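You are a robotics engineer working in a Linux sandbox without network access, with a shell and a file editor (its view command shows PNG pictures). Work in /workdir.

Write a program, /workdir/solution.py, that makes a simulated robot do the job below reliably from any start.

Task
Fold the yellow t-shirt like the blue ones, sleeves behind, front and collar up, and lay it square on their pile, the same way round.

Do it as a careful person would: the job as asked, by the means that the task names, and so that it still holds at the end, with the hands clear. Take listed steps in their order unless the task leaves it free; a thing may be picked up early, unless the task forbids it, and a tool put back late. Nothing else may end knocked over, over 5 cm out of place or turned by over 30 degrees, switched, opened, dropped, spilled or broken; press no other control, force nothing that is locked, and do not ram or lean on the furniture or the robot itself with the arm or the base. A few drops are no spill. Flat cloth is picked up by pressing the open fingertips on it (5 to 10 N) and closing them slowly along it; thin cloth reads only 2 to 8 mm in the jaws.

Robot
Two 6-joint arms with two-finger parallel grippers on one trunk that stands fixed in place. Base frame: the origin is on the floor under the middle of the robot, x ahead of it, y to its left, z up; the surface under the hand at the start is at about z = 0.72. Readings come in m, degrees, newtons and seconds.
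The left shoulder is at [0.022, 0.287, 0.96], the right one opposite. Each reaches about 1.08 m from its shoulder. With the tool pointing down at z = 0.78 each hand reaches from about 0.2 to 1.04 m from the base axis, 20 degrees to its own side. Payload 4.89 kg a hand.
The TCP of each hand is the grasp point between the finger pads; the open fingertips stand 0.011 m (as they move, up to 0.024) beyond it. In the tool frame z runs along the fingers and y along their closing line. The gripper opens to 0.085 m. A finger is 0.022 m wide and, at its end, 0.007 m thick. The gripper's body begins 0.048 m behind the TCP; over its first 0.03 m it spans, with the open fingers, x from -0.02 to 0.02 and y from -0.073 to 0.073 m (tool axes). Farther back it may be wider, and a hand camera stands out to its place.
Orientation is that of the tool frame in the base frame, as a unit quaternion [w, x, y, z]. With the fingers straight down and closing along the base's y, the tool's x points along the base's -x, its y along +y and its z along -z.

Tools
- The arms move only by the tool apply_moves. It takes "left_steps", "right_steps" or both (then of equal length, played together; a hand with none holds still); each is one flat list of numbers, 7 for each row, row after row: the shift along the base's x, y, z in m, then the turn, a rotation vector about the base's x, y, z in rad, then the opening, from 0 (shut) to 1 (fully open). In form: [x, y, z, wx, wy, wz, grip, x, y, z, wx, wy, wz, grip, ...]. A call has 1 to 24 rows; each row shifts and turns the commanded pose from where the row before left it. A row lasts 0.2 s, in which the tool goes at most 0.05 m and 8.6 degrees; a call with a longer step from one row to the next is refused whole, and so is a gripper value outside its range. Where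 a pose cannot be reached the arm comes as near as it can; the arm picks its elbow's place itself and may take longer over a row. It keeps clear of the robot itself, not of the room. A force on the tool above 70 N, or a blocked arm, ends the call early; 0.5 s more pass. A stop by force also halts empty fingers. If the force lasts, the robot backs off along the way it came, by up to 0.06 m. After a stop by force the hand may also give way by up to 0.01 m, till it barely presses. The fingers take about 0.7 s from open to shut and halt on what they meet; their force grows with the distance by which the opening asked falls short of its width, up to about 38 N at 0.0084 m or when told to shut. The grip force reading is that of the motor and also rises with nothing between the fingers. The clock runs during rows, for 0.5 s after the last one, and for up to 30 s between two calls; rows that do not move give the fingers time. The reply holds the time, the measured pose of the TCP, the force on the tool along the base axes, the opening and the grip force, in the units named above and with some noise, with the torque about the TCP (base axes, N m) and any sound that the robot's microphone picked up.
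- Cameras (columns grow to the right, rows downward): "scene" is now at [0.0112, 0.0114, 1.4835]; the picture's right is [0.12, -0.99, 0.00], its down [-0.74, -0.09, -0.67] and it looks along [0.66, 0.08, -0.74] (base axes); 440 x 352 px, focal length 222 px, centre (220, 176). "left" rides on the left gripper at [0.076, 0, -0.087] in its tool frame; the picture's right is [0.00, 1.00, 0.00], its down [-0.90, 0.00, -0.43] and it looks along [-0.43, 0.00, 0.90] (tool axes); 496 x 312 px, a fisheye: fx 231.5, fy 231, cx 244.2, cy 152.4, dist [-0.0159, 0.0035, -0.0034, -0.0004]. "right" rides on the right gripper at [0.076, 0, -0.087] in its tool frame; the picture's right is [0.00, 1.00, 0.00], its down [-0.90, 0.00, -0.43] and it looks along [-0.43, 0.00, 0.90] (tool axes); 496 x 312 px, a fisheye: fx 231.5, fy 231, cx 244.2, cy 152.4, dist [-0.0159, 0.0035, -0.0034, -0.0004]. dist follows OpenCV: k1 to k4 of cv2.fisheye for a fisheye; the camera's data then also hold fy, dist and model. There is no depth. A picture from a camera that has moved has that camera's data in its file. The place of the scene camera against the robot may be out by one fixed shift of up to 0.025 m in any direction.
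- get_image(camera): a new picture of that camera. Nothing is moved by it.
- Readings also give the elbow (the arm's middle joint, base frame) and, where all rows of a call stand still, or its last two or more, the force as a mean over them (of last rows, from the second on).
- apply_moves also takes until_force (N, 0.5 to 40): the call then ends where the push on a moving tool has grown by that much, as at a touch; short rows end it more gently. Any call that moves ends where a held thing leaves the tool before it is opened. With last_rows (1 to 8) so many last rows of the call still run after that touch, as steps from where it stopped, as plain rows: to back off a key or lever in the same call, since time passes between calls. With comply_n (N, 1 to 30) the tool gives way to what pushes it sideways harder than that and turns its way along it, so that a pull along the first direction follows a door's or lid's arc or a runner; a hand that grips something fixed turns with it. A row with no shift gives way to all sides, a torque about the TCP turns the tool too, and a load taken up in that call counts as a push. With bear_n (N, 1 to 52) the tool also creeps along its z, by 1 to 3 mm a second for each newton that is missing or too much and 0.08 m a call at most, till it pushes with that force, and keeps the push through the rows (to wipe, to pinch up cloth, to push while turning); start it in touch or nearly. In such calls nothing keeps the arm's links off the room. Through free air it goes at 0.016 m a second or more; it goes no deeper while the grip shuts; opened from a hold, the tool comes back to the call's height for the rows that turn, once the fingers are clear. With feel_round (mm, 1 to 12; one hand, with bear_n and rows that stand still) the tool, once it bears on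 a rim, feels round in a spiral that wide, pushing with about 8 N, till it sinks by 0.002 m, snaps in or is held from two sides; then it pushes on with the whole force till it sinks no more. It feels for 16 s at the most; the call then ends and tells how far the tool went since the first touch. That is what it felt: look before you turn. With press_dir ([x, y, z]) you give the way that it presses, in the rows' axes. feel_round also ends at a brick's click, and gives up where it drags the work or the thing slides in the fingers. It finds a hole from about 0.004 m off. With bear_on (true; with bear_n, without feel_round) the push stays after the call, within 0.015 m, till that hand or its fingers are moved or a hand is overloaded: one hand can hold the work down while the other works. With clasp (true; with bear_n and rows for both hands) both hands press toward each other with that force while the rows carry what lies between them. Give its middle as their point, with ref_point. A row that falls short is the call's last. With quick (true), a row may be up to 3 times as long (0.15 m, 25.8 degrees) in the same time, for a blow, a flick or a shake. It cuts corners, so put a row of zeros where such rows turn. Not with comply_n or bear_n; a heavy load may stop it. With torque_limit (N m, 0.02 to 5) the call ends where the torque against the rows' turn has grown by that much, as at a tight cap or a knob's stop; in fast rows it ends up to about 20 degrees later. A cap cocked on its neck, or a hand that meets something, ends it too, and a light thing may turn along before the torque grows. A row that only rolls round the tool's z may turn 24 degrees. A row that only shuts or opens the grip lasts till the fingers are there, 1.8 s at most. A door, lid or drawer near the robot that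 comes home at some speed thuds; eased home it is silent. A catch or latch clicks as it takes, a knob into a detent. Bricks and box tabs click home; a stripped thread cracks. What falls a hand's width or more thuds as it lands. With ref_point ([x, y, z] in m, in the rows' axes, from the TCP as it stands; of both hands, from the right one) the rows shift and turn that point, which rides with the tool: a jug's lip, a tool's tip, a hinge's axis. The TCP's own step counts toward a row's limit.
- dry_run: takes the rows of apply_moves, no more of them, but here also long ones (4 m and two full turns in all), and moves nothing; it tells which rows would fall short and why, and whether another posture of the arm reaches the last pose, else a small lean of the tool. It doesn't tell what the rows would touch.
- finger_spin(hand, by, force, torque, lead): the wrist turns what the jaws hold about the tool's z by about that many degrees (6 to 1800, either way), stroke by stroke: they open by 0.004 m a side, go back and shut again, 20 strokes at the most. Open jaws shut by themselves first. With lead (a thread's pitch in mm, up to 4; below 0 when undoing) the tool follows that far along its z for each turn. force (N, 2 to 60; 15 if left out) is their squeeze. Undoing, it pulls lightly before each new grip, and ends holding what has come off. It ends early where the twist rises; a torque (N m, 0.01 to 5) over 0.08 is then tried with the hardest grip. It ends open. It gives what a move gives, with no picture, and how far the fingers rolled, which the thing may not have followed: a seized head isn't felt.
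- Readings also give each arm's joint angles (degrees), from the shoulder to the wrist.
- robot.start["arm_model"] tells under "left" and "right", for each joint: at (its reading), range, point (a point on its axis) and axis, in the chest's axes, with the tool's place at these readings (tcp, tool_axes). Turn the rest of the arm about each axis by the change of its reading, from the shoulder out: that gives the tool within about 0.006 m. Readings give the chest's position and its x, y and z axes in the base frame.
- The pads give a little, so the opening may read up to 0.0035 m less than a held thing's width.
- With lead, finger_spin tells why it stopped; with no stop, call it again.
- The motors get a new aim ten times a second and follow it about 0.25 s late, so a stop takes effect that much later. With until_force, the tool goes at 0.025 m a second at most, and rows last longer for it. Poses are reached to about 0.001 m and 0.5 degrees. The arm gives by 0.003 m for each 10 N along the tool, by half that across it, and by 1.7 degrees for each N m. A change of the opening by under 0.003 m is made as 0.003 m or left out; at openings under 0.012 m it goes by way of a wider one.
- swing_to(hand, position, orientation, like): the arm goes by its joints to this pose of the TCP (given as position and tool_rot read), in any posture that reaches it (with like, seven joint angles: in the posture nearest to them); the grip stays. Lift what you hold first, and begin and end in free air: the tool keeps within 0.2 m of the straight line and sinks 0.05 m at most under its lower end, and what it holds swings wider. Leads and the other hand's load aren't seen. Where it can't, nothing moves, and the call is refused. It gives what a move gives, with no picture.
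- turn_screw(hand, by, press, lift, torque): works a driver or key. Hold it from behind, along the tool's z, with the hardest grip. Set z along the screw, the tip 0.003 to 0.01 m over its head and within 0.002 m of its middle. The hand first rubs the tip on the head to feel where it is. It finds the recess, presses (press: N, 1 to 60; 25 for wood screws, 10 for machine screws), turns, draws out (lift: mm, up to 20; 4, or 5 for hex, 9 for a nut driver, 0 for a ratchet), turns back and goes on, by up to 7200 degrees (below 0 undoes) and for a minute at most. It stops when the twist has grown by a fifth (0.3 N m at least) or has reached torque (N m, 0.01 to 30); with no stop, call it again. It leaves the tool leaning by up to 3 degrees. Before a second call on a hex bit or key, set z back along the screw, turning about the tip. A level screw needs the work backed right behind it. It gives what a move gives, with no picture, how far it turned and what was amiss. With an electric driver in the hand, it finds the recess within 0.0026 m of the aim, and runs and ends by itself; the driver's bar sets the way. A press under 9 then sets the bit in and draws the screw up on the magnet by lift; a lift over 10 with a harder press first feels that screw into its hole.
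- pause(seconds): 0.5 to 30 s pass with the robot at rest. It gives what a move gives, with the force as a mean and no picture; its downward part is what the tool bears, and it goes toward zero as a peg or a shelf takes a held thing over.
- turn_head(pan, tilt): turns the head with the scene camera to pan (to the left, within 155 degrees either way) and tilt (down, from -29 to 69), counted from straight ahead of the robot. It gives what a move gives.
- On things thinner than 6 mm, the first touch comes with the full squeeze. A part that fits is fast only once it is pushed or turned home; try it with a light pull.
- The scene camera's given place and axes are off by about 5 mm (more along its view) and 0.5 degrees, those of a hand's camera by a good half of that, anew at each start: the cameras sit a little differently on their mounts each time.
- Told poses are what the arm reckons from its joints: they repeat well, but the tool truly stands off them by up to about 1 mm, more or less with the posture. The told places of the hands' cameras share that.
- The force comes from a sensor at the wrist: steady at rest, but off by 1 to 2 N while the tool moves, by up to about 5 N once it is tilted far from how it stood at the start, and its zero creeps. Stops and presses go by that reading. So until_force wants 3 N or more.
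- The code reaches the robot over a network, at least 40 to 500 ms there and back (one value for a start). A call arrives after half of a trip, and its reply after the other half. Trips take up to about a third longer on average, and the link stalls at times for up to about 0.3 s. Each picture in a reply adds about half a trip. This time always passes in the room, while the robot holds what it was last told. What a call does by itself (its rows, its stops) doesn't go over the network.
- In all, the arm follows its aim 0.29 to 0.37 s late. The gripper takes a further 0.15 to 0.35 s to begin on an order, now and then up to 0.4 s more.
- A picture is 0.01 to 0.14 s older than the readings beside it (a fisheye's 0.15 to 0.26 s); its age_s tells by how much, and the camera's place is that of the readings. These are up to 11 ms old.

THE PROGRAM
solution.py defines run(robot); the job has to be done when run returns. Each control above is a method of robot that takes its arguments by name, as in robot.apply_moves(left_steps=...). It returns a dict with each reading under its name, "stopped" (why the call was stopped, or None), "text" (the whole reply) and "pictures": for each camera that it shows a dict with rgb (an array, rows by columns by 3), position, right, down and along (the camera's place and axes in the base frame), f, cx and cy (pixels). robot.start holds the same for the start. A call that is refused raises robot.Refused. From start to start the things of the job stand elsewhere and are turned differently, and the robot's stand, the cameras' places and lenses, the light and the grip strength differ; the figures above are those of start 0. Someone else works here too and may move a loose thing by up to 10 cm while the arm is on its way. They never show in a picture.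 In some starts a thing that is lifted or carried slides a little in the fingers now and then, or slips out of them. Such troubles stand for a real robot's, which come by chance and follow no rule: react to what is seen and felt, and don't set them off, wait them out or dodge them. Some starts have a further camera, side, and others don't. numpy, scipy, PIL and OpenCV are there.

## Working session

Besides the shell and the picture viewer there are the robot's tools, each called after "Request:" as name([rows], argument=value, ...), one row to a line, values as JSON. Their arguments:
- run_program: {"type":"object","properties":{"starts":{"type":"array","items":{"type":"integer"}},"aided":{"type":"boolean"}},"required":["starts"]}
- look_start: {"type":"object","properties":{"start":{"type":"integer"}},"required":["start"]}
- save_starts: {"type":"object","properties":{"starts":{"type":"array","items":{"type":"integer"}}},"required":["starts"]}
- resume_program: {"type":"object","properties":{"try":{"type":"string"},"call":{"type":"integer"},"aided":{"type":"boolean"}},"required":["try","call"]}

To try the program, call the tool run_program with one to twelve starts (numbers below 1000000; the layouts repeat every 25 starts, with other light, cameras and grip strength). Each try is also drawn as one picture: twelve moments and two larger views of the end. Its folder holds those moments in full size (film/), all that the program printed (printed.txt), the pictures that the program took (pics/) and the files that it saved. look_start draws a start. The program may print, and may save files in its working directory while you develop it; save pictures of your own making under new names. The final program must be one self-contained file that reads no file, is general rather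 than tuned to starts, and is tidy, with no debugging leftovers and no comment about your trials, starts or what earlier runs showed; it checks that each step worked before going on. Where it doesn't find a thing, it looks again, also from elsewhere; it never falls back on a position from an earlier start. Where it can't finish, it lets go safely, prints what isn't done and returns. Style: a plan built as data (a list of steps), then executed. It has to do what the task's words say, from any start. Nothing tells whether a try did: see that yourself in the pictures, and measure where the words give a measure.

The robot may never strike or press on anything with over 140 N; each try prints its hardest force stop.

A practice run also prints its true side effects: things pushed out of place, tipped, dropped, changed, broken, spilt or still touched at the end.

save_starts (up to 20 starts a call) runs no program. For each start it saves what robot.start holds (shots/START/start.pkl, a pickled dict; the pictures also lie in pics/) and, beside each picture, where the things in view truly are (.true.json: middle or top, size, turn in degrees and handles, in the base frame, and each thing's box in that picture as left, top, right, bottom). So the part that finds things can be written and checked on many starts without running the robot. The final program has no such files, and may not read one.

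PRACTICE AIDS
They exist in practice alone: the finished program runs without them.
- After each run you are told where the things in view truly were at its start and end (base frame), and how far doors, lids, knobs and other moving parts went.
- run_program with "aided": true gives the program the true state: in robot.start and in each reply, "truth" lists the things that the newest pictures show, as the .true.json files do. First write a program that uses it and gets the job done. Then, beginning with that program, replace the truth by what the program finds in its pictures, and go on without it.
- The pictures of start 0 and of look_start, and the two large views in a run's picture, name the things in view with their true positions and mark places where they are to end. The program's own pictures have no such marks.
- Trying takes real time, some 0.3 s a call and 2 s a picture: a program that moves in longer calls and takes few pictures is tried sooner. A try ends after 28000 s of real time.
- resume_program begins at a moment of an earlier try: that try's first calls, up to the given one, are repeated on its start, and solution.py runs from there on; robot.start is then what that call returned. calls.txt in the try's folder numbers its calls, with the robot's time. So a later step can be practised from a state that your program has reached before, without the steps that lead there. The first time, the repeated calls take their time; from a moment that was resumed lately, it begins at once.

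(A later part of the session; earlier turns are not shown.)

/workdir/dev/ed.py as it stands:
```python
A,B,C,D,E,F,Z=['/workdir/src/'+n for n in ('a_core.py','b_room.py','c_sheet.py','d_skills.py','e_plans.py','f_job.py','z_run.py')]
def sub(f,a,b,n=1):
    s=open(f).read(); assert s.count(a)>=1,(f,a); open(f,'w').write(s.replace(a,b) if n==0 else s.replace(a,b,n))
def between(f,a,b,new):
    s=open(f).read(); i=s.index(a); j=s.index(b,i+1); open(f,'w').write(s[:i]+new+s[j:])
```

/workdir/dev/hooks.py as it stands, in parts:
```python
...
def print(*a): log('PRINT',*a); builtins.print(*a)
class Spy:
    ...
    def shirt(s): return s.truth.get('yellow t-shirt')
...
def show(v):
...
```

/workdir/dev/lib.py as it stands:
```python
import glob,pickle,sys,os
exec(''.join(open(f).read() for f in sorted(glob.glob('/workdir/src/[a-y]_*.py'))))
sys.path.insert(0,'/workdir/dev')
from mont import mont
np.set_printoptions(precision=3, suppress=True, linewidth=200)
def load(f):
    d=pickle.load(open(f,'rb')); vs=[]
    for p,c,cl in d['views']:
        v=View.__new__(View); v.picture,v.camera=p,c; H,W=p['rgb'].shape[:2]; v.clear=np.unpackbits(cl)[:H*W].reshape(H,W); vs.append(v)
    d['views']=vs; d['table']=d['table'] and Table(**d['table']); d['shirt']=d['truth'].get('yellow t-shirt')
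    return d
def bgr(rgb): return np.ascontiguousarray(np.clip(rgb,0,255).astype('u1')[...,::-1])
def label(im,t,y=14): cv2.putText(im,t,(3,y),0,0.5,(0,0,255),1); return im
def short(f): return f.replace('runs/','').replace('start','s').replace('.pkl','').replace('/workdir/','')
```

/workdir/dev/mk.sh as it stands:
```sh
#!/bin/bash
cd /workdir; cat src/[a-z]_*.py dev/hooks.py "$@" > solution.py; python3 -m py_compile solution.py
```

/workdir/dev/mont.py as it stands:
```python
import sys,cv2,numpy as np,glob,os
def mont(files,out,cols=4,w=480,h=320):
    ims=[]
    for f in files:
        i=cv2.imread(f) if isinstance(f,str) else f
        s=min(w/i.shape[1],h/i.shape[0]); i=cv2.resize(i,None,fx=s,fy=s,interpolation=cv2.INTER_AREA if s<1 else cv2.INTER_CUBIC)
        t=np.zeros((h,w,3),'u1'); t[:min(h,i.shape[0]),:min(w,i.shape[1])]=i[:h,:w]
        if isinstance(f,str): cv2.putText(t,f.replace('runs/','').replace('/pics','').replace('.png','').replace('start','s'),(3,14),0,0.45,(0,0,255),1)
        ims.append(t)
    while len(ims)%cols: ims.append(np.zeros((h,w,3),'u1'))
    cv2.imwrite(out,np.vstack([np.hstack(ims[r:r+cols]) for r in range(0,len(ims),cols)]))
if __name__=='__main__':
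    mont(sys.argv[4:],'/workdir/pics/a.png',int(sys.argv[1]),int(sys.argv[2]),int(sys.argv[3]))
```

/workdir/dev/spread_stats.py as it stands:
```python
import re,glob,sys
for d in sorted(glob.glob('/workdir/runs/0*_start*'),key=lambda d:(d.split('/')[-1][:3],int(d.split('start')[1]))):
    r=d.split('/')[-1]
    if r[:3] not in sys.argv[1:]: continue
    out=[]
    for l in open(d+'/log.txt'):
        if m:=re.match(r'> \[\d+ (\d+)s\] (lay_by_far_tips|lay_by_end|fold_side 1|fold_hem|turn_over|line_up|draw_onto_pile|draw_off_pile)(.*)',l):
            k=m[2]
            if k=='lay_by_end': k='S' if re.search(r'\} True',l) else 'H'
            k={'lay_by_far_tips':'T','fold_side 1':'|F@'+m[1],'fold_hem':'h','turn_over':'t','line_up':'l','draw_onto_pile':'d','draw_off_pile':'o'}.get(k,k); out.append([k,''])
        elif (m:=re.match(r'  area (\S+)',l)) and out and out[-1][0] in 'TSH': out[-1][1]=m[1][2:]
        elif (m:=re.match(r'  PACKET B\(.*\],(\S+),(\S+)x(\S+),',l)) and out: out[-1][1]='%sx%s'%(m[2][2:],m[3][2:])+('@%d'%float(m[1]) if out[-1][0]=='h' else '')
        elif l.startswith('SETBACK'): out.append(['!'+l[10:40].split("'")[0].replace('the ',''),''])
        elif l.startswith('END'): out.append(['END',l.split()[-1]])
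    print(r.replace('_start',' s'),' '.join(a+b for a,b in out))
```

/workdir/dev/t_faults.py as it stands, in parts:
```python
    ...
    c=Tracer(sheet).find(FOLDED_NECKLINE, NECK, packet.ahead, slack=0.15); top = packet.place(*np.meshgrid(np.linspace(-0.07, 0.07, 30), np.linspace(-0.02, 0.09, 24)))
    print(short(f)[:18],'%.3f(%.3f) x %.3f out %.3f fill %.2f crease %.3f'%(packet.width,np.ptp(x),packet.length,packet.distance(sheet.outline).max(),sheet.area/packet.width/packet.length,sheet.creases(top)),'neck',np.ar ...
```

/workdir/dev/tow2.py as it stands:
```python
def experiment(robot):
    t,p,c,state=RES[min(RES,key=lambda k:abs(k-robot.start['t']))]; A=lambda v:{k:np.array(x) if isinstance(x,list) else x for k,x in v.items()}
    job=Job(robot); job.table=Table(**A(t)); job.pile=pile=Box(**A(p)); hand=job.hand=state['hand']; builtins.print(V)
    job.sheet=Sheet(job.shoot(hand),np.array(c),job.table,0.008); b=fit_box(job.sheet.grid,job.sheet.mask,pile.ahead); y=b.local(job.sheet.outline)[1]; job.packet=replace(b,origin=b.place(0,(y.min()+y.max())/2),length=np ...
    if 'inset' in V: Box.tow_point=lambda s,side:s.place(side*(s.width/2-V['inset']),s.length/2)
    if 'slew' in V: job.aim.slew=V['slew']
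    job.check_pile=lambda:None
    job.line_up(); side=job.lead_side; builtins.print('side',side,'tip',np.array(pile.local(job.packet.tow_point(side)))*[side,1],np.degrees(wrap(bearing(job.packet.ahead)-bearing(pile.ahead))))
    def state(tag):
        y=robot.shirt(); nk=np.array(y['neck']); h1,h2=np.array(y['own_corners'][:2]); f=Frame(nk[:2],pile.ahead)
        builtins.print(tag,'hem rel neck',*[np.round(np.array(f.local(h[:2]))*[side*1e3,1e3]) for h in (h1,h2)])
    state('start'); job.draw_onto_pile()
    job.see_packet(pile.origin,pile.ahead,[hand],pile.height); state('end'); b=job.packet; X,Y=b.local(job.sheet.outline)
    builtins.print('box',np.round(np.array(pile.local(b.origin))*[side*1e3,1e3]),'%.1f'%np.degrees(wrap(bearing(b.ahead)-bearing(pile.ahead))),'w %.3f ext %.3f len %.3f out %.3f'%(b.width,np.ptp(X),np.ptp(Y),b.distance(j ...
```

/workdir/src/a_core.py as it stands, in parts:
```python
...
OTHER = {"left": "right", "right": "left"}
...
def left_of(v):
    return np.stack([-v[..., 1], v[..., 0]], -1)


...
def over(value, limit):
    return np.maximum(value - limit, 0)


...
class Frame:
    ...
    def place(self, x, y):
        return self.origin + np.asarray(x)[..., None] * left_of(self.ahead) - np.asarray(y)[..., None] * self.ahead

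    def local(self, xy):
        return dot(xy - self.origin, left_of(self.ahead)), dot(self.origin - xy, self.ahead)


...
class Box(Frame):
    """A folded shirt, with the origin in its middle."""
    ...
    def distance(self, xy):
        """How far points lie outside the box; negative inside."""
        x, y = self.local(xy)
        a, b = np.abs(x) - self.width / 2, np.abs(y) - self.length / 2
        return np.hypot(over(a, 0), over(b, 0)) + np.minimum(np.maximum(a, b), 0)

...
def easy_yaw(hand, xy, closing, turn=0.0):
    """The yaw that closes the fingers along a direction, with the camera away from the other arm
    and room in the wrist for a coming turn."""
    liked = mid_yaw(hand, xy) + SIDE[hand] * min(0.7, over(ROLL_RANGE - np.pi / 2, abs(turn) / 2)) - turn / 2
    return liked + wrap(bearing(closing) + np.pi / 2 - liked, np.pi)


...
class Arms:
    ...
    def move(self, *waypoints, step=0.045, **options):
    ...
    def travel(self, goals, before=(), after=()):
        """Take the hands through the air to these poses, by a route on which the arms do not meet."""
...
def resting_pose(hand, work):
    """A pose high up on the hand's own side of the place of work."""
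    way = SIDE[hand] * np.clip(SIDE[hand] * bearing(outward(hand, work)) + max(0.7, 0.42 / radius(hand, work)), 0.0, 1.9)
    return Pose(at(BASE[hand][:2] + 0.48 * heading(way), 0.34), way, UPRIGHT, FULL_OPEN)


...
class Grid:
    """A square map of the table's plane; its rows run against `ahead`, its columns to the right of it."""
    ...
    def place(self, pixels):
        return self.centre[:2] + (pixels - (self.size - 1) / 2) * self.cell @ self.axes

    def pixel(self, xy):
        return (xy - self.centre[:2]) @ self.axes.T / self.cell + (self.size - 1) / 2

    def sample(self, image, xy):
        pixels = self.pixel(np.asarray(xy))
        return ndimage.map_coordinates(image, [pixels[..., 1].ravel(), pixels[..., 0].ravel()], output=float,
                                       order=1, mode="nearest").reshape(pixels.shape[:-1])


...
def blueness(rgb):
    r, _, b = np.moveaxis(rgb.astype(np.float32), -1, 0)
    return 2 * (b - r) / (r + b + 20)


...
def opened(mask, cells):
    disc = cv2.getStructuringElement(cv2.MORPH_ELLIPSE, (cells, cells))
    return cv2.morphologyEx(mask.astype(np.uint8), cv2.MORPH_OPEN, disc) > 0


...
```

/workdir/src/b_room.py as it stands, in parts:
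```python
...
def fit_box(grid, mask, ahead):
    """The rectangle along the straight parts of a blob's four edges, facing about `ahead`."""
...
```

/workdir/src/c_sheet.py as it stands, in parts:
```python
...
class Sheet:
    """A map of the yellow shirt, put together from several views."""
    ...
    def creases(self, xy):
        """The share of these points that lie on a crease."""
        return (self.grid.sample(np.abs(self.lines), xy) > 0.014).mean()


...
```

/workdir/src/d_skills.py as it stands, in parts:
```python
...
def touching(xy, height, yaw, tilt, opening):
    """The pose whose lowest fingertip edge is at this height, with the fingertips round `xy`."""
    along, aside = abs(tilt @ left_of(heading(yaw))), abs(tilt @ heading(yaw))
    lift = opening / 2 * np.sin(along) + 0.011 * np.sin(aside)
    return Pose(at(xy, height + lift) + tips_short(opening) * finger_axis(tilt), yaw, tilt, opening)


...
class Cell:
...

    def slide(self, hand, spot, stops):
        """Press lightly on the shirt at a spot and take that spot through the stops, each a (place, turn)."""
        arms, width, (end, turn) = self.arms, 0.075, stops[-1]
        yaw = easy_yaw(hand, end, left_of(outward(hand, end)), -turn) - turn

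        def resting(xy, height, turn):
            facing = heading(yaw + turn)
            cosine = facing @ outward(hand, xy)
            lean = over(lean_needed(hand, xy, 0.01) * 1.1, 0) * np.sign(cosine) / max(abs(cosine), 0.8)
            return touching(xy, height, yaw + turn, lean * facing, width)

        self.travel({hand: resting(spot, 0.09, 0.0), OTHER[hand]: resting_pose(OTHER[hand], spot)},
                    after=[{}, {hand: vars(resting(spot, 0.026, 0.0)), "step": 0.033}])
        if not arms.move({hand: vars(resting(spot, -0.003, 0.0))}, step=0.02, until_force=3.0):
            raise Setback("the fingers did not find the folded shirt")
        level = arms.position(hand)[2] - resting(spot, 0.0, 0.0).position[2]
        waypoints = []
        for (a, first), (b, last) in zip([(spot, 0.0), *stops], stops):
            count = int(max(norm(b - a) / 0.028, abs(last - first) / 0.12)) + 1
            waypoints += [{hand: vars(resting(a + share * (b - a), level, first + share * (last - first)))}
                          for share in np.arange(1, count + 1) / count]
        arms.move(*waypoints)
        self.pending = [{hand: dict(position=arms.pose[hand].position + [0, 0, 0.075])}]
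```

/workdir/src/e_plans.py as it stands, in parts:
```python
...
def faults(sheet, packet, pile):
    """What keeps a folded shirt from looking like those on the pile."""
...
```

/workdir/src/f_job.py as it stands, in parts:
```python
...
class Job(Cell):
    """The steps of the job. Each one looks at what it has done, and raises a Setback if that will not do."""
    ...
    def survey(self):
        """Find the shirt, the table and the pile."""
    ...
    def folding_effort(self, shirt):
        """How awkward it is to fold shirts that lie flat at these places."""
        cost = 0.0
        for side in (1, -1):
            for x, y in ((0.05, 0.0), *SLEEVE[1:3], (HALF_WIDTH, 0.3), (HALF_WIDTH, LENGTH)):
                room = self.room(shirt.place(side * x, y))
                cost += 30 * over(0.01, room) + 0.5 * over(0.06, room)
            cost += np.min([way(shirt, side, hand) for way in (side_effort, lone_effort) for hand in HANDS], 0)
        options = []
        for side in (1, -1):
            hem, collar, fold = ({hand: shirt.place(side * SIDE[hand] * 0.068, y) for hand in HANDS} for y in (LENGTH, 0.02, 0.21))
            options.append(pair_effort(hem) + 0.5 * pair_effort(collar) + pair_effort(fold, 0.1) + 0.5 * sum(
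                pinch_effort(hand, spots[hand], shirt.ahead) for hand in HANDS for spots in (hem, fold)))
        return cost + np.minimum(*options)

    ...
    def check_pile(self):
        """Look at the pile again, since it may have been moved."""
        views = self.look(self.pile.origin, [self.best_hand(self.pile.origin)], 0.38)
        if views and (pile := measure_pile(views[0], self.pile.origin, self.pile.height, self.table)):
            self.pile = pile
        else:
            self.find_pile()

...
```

```bash
cd /workdir && python3 - <<'EOF'
exec(open('dev/ed.py').read())
sub(D,'''    def slide(self, hand, spot, stops):
        """Press lightly on the shirt at a spot and take that spot through the stops, each a (place, turn)."""''','''    def slide(self, hand, spot, stops, base=0.0, force=5.0):
        """Press lightly on a folded shirt at a spot and take that spot through the stops, each a (place, turn)."""''')
sub(D,'''        self.travel({hand: resting(spot, 0.09, 0.0), OTHER[hand]: resting_pose(OTHER[hand], spot)},
                    after=[{}, {hand: vars(resting(spot, 0.026, 0.0)), "step": 0.033}])
        if not arms.move({hand: vars(resting(spot, -0.003, 0.0))}, step=0.02, until_force=3.0):''','''        self.travel({hand: resting(spot, base + 0.09, 0.0), OTHER[hand]: resting_pose(OTHER[hand], spot)},
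                    after=[{}, {hand: vars(resting(spot, base + 0.026, 0.0)), "step": 0.033}])
        if not arms.move({hand: vars(resting(spot, base - 0.015, 0.0))}, step=0.02, until_force=force):''')
EOF
cat > dev/push.py <<'EOF'
def experiment(robot):
    job=Job(robot); job.survey(); hand='left'
    def state(tag):
        job.check_pile(); builtins.print(tag,round(robot.t),show(job.pile),[(np.round(t['centre'],3).tolist(),t['yaw']) for k,t in sorted(robot.truth.items()) if k.startswith('pile')])
    state('start'); home=job.pile
    for force,d,turn in ((3.,(.07,.15),0.),(6.,(-.07,-.15),0.),(10.,(.07,.15),.3)):
        p=job.pile; job.slide(hand,p.origin,[(p.origin+d,turn)],p.height-.01,force); builtins.print('F',job.arms.reading['left_force']); job.pile=replace(p,origin=p.origin+d); state('slide %g'%force)
    p=job.pile; way=-left_of(p.ahead); a=p.origin-(p.width/2+.035)*way; b=a+.16*way; yaw=easy_yaw(hand,a,p.ahead)
    P=lambda xy,h:touching(xy,h,yaw,.15*way,.085)
    job.travel({hand:P(a,.1)},after=[{},{hand:vars(P(a,.005)),'step':.03}]); job.arms.move({hand:vars(P(b,.005))},step=.02); builtins.print('F',job.arms.reading['left_force'],'goal',p.origin+.14*way)
    job.pending=[{hand:vars(P(b-.02*way,.005))},{hand:vars(P(b-.02*way,.1))}]; job.pile=replace(p,origin=p.origin+.14*way); state('push')
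EOF
dev/mk.sh dev/push.py
```

```text
(no output)
```

Request:
run_program(starts=[12], aided=true)

```text
start 12: the program ran to its end; ended at 80 s after 52 calls; force stops 0; side effects: tee pile was pushed out of place; tee pile was pushed out of place; picture: runs/040_start12/film.png
truly, at the start (base frame, m): yellow t-shirt middle [0.491, 0.451, 0.745], its own corners (two of the hem, then the upper outer ends) [[0.466, 0.389, 0.722], [0.513, 0.44, 0.747], [0.408, 0.462, 0.721], [0.553, 0.402, 0.721]], the middle of its top edge [0.451, 0.545, 0.721], 21% lying open; folded blue t-shirt middle [0.756, 0.297, 0.751], turned -61.0 degrees; folded blue t-shirt middle [0.752, 0.299, 0.73], turned -64.0 degrees
truly, at the end (base frame, m): yellow t-shirt middle [0.468, 0.469, 0.745], its own corners (two of the hem, then the upper outer ends) [[0.453, 0.402, 0.722], [0.494, 0.461, 0.747], [0.389, 0.465, 0.721], [0.522, 0.428, 0.721]], the middle of its top edge [0.424, 0.557, 0.721], 19% lying open; folded blue t-shirt middle [0.726, 0.504, 0.751], turned -50.0 degrees; folded blue t-shirt middle [0.673, 0.422, 0.73], turned -63.0 degrees
start 14 B([0.756 0.299],28.2,0.189x0.228,h0.036) [([0.752, 0.299, 0.73], -64.0), ([0.756, 0.297, 0.751], -61.0)]
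F [-0.2, -1.0, 0.7]
slide 3 30 B([0.759 0.305],28.8,0.190x0.235,h0.033) [([0.754, 0.301, 0.73], -64.0), ([0.76, 0.304, 0.751], -60.0)]
F [0.2, 0.9, 0.3]
slide 6 46 B([0.752 0.291],29.3,0.196x0.226,h0.036) [([0.751, 0.296, 0.73], -64.0), ([0.753, 0.286, 0.751], -60.0)]
F [-0.9, -1.6, 3.1]
slide 10 64 B([0.787 0.36 ],-134.0,0.205x0.316,h0.033) [([0.773, 0.321, 0.73], -60.0), ([0.818, 0.407, 0.751], -45.0)]
F [0.5, -0.8, -0.1] goal [0.686 0.457]
push 80 B([0.692 0.46 ],-137.0,0.204x0.316,h0.033) [([0.673, 0.422, 0.73], -63.0), ([0.726, 0.504, 0.751], -50.0)]
t 80 calls 52
```

```bash
cd /workdir && python3 - <<'EOF'
exec(open('dev/ed.py').read())
sub(D,'''    def slide(self, hand, spot, stops, base=0.0, force=5.0):
        """Press lightly on a folded shirt at a spot''','''    def slide(self, hand, spot, stops):
        """Press lightly on the shirt at a spot''')
sub(D,'base + 0.09','0.09'); sub(D,'base + 0.026','0.026'); sub(D,'resting(spot, base - 0.015, 0.0))}, step=0.02, until_force=force)','resting(spot, -0.005, 0.0))}, step=0.02, until_force=4.5)')
sub(F,'''        cost = 0.0
        for side in (1, -1):
            for x, y in ((0.05, 0.0)''','''        cost = sum(60 * over(0.1, self.pile.distance(shirt.place(0, y))) for y in (0.11, 0.22, 0.33))
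        for side in (1, -1):
            for x, y in ((0.05, 0.0)''')
EOF
python3 dev/t_map.py 7 10 | cut -d'}' -f2; python3 dev/spread_stats.py 024 025 026 027 028 | grep -E " s(7|10|9|16|12) "; grep -h -A3 "slide" runs/038_start2[679]/log.txt runs/038_start3[0136]/log.txt | grep -E "slide " | cut -c1-150 | head -40
```

```text
 4.12 [0.662 0.338] -12.000000000000032
 4.74 [0.612 0.288] 156.0
 5.92 [0.637 0.188] 24.000000000000004
 7.55 [0.537 0.438] 174.0
 4.41 [0.662 0.338] -12.000000000000032
 6.86 [0.612 0.388] 168.0
 10.86 [0.637 0.238] 156.0
 11.03 [0.637 0.188] 24.000000000000004
024 s9 T100 S124 S126 T099 S121 T083 S130 S130 H END332.5
024 s10 T104 H139 S140 |F@128 h186x205@-6 t205x212 !shirt is not folded neatly T087 S130 S END334.6
027 s7 T101 H137 S142 !shirt has shifted H138 S133 !left hand did not get wher !left hand did not get wher T067 T END238.4
027 s9 T083 S124 S123 !shirt has shifted T092 S126 !left hand did not get wher !right hand did not get whe END241.6
027 s10 T104 H139 S136 !left hand did not get wher !left hand did not get wher !left hand did not get wher T071 T END237.0
028 s7 T109 H139 S134 |F@114 h174x234@-16 t183x250 l189x247 d196x246 END228.1
028 s9 T109 S126 S134 H139 |F@159 h173x228@-162 t183x232 l !shirt is not folded neatly T END286.1
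028 s10 T097 S131 |F@100 h171x235@-10 t192x260 l !shirt is not folded neatly T076 T END286.4
028 s16 T071 T052 T095 T075 T086 S126 |F@284 END287.6
> [83 213s] slide right [0.601 0.054] [[[ 0.856 -0.081] -0.312] [[ 0.951 -0.388] -0.312]] 
  85 219.3 line_up/slide r[0.601 0.054 0.75 ] F[-0.1  0.   1.6] o74.5 stopped in row 2 (right hand): the force on the tool changed by as much as was a
  86 224.9 line_up/slide r[ 0.95  -0.388  0.75 ] F[-0.1  0.5  0.4] o74.5 
> [88 227s] slide right [ 0.928 -0.331] [[[ 0.943 -0.466] -0.235] [[ 0.951 -0.388] -0.235]] 
  90 232.3 line_up/slide r[ 0.929 -0.332  0.743] F[-0.1  0.4  2.8] o75.6 stopped in row 2 (right hand): the force on the tool changed by as much as wa
  91 234.9 line_up/slide r[ 0.951 -0.388  0.743] F[ 0.3 -1.   1.4] o75.6 
> [85 190s] slide right [ 0.535 -0.028] [[[ 0.88  -0.313] -0.417] [[ 0.895 -0.434] -0.417]] 
  87 194.9 line_up/slide r[ 0.537 -0.028  0.746] F[-0.5  0.   2.6] o75.2 stopped in row 2 (right hand): the force on the tool changed by as much as wa
  88 199.8 line_up/slide r[ 0.894 -0.433  0.747] F[0.7 1.5 1.9] o75.2 
> [75 164s] slide right [ 0.628 -0.011] [[[ 0.883 -0.205] -0.040] [[ 0.959 -0.371] -0.040]] 
  77 170.2 line_up/slide r[ 0.629 -0.011  0.747] F[-0.1 -0.1  2.3] o75.6 stopped in row 2 (right hand): the force on the tool changed by as much as wa
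  78 174.7 line_up/slide r[ 0.957 -0.371  0.747] F[-0.4  1.2  2.2] o75.6 
> [75 188s] slide right [0.609 0.01 ] [[[ 0.864 -0.224] 0.241] [[ 0.951 -0.293] 0.241]] 
  77 194.0 line_up/slide r[0.61  0.01  0.745] F[-0.4 -0.8  3.1] o75.7 stopped in row 2 (right hand): the force on the tool changed by as much as was a
  78 198.5 line_up/slide r[ 0.95  -0.293  0.745] F[-1.6  0.6  2.8] o75.7 
> [98 226s] slide right [0.85  0.031] [[[ 0.811 -0.126] 2.599] [[ 0.991 -0.487] 2.599]] 
  100 231.6 line_up/slide r[0.85  0.031 0.744] F[0.4 0.5 2.1] o75.6 stopped in row 2 (right hand): the force on the tool changed by as much as was ask
  101 237.2 line_up/slide r[ 0.836 -0.175  0.744] F[-0.4  1.5  2.2] o75.2 
  102 240.6 line_up/slide r[ 0.99  -0.487  0.745] F[-0.3  1.3  2.6] o75.2 
> [76 178s] slide right [0.593 0.05 ] [[[0.701 0.067] 0.475] [[ 0.92  -0.091] 0.475]] 
  78 183.2 line_up/slide r[0.594 0.05  0.746] F[ 0.2 -0.2  2. ] o75.2 stopped in row 2 (right hand): the force on the tool changed by as much as was a
  79 186.9 line_up/slide r[ 0.918 -0.091  0.747] F[-0.4  0.4  1.5] o75.2 
> [81 171s] slide right [0.655 0.112] [[[0.732 0.047] 0.866] [[0.874 0.004] 0.866]] 
  83 175.5 line_up/slide r[0.656 0.113 0.745] F[-1.1 -0.3  2.1] o75.5 stopped in row 2 (right hand): the force on the tool changed by as much as was a
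  84 179.1 line_up/slide r[0.872 0.003 0.746] F[-1.5  0.6  2.1] o75.5 
> [107 217s] slide right [ 0.645 -0.501] [[[ 0.659 -0.514] -0.042] [[ 1.029 -0.365] -0.042]] 
  109 221.6 line_up/slide r[ 0.645 -0.501  0.745] F[-0.1 -0.7  2.6] o75.5 stopped in row 2 (right hand): the force on the tool changed by as much as w
  110 225.7 line_up/slide r[ 1.024 -0.366  0.747] F[-0.8  0.4  1.3] o75.5 
> [133 266s] slide right [ 0.641 -0.509] [[[ 0.716 -0.525] 0.013] [[ 1.034 -0.358] 0.013]] 
  135 270.7 line_up/slide r[ 0.642 -0.509  0.745] F[-0.2 -0.2  1.9] o75.2 stopped in row 2 (right hand): the force on the tool changed by as much as w
  136 275.0 line_up/slide r[ 1.028 -0.357  0.748] F[-1.8  0.   1.7] o75.2 
```

View /workdir/pics/a.png

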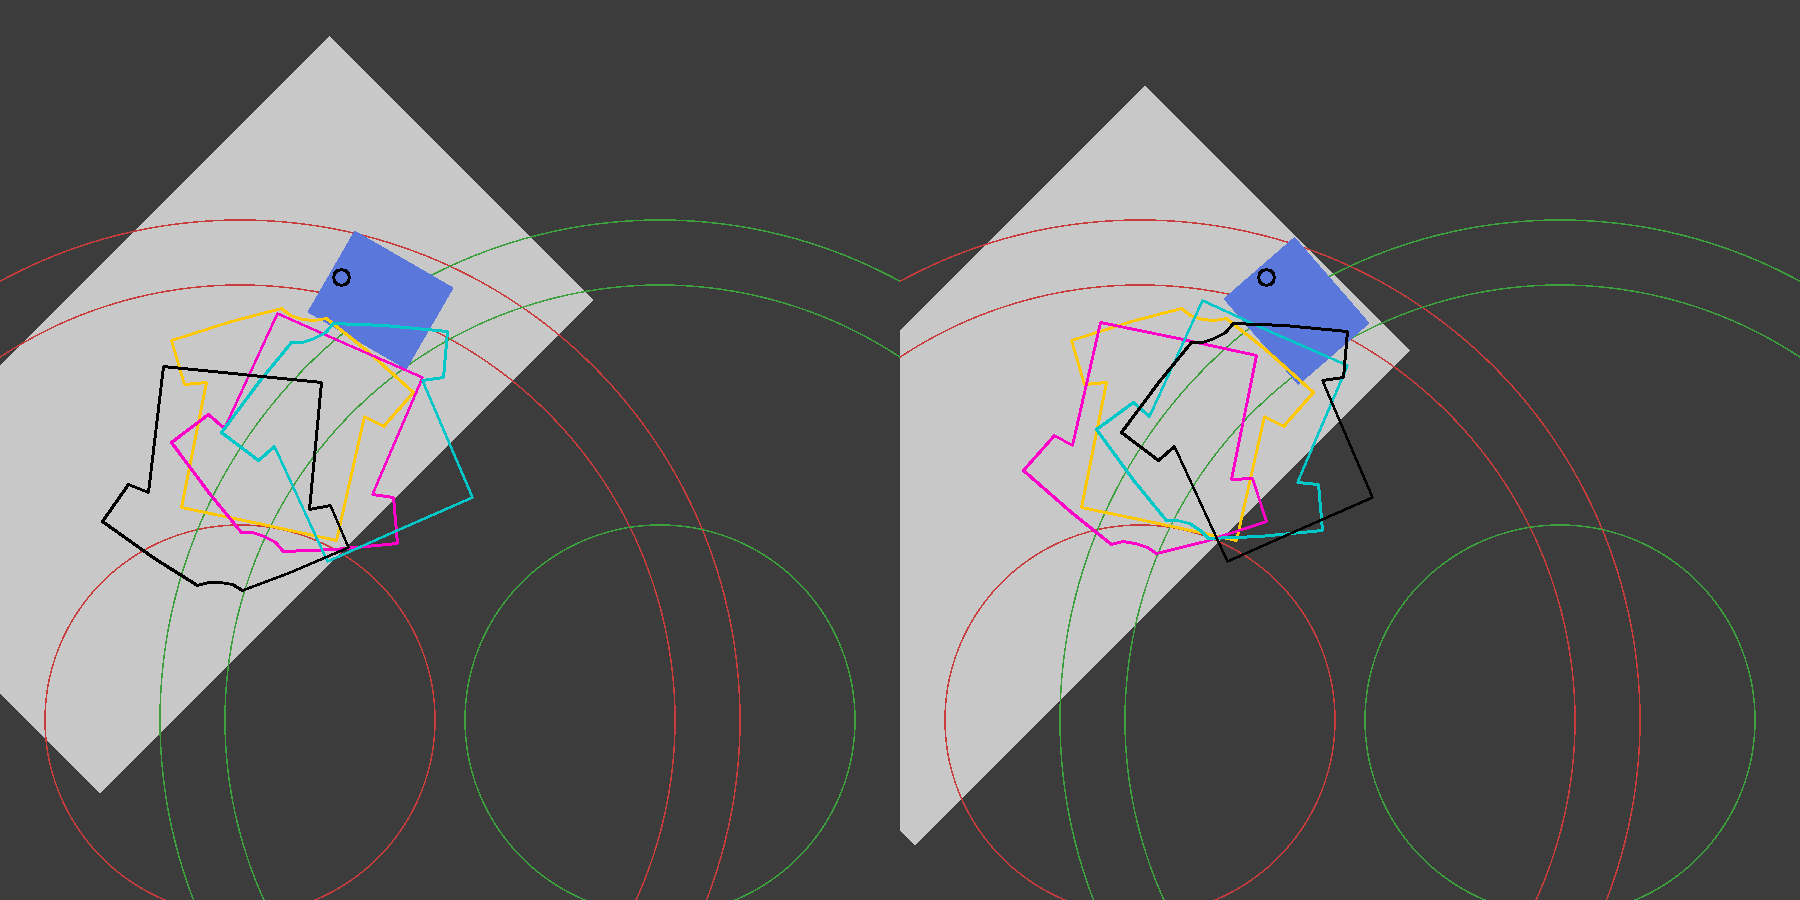

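```bash
cd /workdir && cat > dev/t_fit.py <<'EOF'
import pickle,numpy as np
from scipy.optimize import least_squares
rows=pickle.load(open('/workdir/dev/tows.pkl','rb'))
def sim(r,L,c0,c1,L2):
    c=c0 if r['run']<'030' else c1
    th=r['a0']+c; d=np.diff(r['loc'],axis=0); n=len(d)
    for i,v in enumerate(d):
        for _ in range(4): th+=np.sin(np.arctan2(v[0],v[1])-th)*np.hypot(*v)/4/(L+(L2-L)*i/n)
    return np.degrees(th-c)
for name,f,x0 in (('fixed',lambda x:(.16,x[0],x[1],.16),[.55,.4]),('L',lambda x:(x[2],x[0],x[1],x[2]),[.55,.4,.16]),('L2',lambda x:(x[2],x[0],x[1],x[3]),[.55,.4,.16,.16])):
    s=least_squares(lambda x:[sim(r,*f(x))-np.degrees(r['a1']) for r in rows],x0); print(name,s.x.round(3),np.degrees(s.x[:2]).round(1),np.sqrt((s.fun**2).mean()).round(2),(-s.fun).round(0))
EOF
python3 dev/t_fit.py; python3 -c "
import numpy as np
print(np.degrees(np.arctan2(.091,.114)-.14),np.degrees(np.arctan2(.051,.114)-.06))"
```

```text
fixed [0.581 0.398] [33.3 22.8] 5.1 [ 3.  0.  6. -7. -7. -0.  4.  6. -6. -9.  5.  3. -3. -6. -1. -6.  2.  4.
  8.  5.]
L [0.565 0.377 0.141] [32.4 21.6] 4.99 [ 3. -1.  5. -5. -6.  1.  4.  5. -5. -8.  4.  2. -5. -7. -1. -6.  3.  5.
  9.  5.]
L2 [0.552 0.375 0.002 0.155] [31.6 21.5] 4.77 [ 2. -1.  5. -4. -6.  1.  4.  5. -3. -8.  3.  3. -6. -7. -1. -5.  2.  3.
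  8.  6.]
30.577054628018757 20.6644877303762
```

```bash
cd /workdir && cat >> dev/t_fit.py <<'EOF'
print('held')
def sim2(r,L,s0,s1,k):
    c=k*np.arctan2(*r['tp'])+(s0 if r['run']<'030' else s1); return sim(r,L,c,c,L)
s=least_squares(lambda x:[sim2(r,*x)-np.degrees(r['a1']) for r in rows],[.16,0,0,1]); print(s.x.round(3),np.sqrt((s.fun**2).mean()).round(2),(-s.fun).round(0))
for r,e in zip(rows,-s.fun): print(r['run'],np.degrees(np.arctan2(*r['tp'])).round(0),np.degrees([r['a0'],r['a1']]).round(1),round(e,1),(r['off']*1e3).round())
EOF
python3 dev/t_fit.py | tail -22; cat dev/t_final.py | head -40
```

```text
[ 0.155 -0.291 -0.193  1.296] 4.74 [ 2.  0.  5. -7. -6.  2.  3.  3. -6. -6.  1.  0. -2. -6.  0. -5.  2.  6.
 11.  4.]
028_start13 38.0 [-1.7 -0.5] 2.2 [-3. -4.]
028_start14 39.0 [ 0.3 -2.6] 0.4 [ 1. -8.]
028_start18 38.0 [-1.8  2.3] 4.7 [-7.  3.]
028_start21 38.0 [ 6.2 -7.7] -7.2 [17. -1.]
028_start21 39.0 [ 4.1 -2.8] -5.7 [ 1. -5.]
028_start22 41.0 [ 3.1 -0.1] 2.4 [ 8. -0.]
028_start7 38.0 [10.1  0.7] 3.0 [-11.   3.]
038_start27 23.0 [-0.1  3.2] 2.6 [-1.  2.]
038_start28 25.0 [ 5.8 -5.8] -6.4 [11. -9.]
038_start28 29.0 [10.   0.5] -5.6 [ -0. -10.]
038_start29 23.0 [-0.9  2. ] 1.3 [-1.  4.]
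038_start30 24.0 [1.6 1.1] 0.2 [-0.  1.]
038_start31 27.0 [-5.  -2.1] -2.0 [1. 5.]
038_start32 26.0 [ 0.8 -7. ] -6.4 [ 8. -6.]
038_start33 27.0 [ 2.1 -0.4] 0.2 [0. 1.]
038_start35 27.0 [ 9.3 -5.3] -5.3 [ 3. -3.]
038_start36 26.0 [5.6 9.2] 1.9 [-1.  1.]
038_start36 28.0 [ 3.2 10.1] 5.8 [-17.  16.]
038_start36 28.0 [ 8.2 17.5] 10.9 [-19.  19.]
038_start42 25.0 [11.5  5. ] 3.8 [-2.  0.]
exec(open('/workdir/dev/lib.py').read())
for f in sys.argv[1:]:
    d=load(f); t=d['truth']; top=max((v for k,v in t.items() if k.startswith('pile')),key=lambda v:v['centre'][2]); P=Frame(np.array(top['centre'][:2]),heading(np.radians(top['yaw']+90)))
    m=Box(**d['pile']); sh=Sheet(d['views'],d['centre'],d['table'],d['level']); b=fit_box(sh.grid,sh.mask,m.ahead); y=d['shirt']
    L=lambda p:np.round(np.array(P.local(np.array(p[:2])))*1000).astype(int); x,yy=P.local(sh.outline)
    print(short(f)[:9],'pile',L(m.origin),'%.1f'%np.degrees(wrap(bearing(m.ahead)-bearing(P.ahead))),'%.3f %.3f h%.3f'%(m.width,m.length,m.height),'| box',L(b.origin),'%.1f'%np.degrees(wrap(bearing(b.ahead)-bearing(P.ahead))),'%.3f %.3f'%(b.width,b.length),'ext x',np.round([x.min()*1e3,x.max()*1e3]),'y',np.round([yy.min()*1e3,yy.max()*1e3]),'| true mid',L(y['centre']),'neck',L(y['neck']),'hem',*[(*L(c),round(c[2]*1e3-762)) for c in y['own_corners'][:2]],'top',round(y['top_z']*1e3-762))
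```

```bash
cd /workdir && cat > dev/t_acc.py <<'EOF'
exec(open('/workdir/dev/lib.py').read())
ims=[]
for f in sys.argv[1:]:
    d=load(f); m=Box(**d['pile']); sh=Sheet(d['views'],d['centre'],d['table'],d['level']); b=fit_box(sh.grid,sh.mask,m.ahead); y=b.local(sh.outline)[1]; b=replace(b,origin=b.place(0,(y.min()+y.max())/2),length=np.ptp(y))
    top = b.place(*np.meshgrid(np.linspace(-0.07, 0.07, 30), np.linspace(-0.02, 0.09, 24)))
    blue=opened(blueness(sh.rgb)>0.2,2); out=b.distance(sh.grid.xy); o=np.sort(out[blue&(out<.1)])[::-1]
    X,Y=m.local(sh.grid.xy); 
    print(short(f)[:14],'crease %.3f'%sh.creases(top),'fill %.3f'%(sh.area/b.width/b.length),'out %.3f'%b.distance(sh.outline).max(),'blue',(o[[10,40,100]]*1e3).round() if len(o)>100 else len(o),faults(sh,b,m))
    g=Grid(m.origin,.16,.001,m.ahead); rgb=np.stack([sh.grid.sample(sh.rgb[...,k],g.xy) for k in range(3)],-1); im=bgr(rgb)
    if not os.environ.get('BARE'): cv2.polylines(im,[np.round(g.pixel(m.place(np.array([-1,1,1,-1])*m.width/2,np.array([-1,-1,1,1])*m.length/2))).astype('i4')],True,(0,0,255),1)
    ims.append(label(im,short(f)[:14]))
while len(ims)%5: ims.append(ims[0]*0)
cv2.imwrite('/workdir/pics/a.png',np.vstack([np.hstack(ims[i:i+5]) for i in range(0,len(ims),5)]))
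EOF
python3 dev/t_acc.py runs/038_*/v*check_stack.pkl runs/028_*/v*check_stack.pkl
```

```text
038_s26/v12_ch crease 0.104 fill 0.811 out 0.057 blue [69. 66. 63.] ['its size is off', 'something sticks out', 'it is not square', 'its top is creased', 'its collar does not show in the middle']
038_s27/v11_ch crease 0.006 fill 0.931 out 0.005 blue 0 []
038_s28/v10_ch crease 0.001 fill 0.928 out 0.010 blue [15. 13. 11.] []
038_s28/v15_ch crease 0.042 fill 0.912 out 0.005 blue [14. 12. 10.] []
038_s29/v10_ch crease 0.000 fill 0.914 out 0.003 blue 39 []
038_s30/v10_ch crease 0.010 fill 0.912 out 0.008 blue 0 []
038_s31/v13_ch crease 0.007 fill 0.913 out 0.003 blue 0 []
038_s32/v15_ch crease 0.000 fill 0.928 out 0.008 blue [24. 20. 16.] []
038_s33/v10_ch crease 0.006 fill 0.931 out 0.006 blue 0 []
038_s35/v12_ch crease 0.000 fill 0.918 out 0.010 blue 96 []
038_s36/v11_ch crease 0.001 fill 0.937 out 0.006 blue [11.  8.  2.] []
038_s36/v16_ch crease 0.000 fill 0.920 out 0.002 blue [27. 23. 18.] []
038_s36/v21_ch crease 0.013 fill 0.920 out 0.001 blue [31. 27. 22.] []
038_s42/v10_ch crease 0.013 fill 0.927 out 0.011 blue 0 []
028_s13/v13_ch crease 0.010 fill 0.898 out 0.011 blue 0 ['its collar does not show in the middle']
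028_s14/v11_ch crease 0.007 fill 0.928 out 0.013 blue 85 []
028_s18/v11_ch crease 0.017 fill 0.928 out 0.005 blue 0 []
028_s21/v10_ch crease 0.006 fill 0.945 out 0.015 blue [16. 12.  6.] []
028_s21/v15_ch crease 0.000 fill 0.939 out 0.009 blue 9 []
028_s22/v10_ch crease 0.006 fill 0.931 out 0.013 blue 6 []
028_s7/v13_che crease 0.000 fill 0.926 out 0.009 blue 0 []
```

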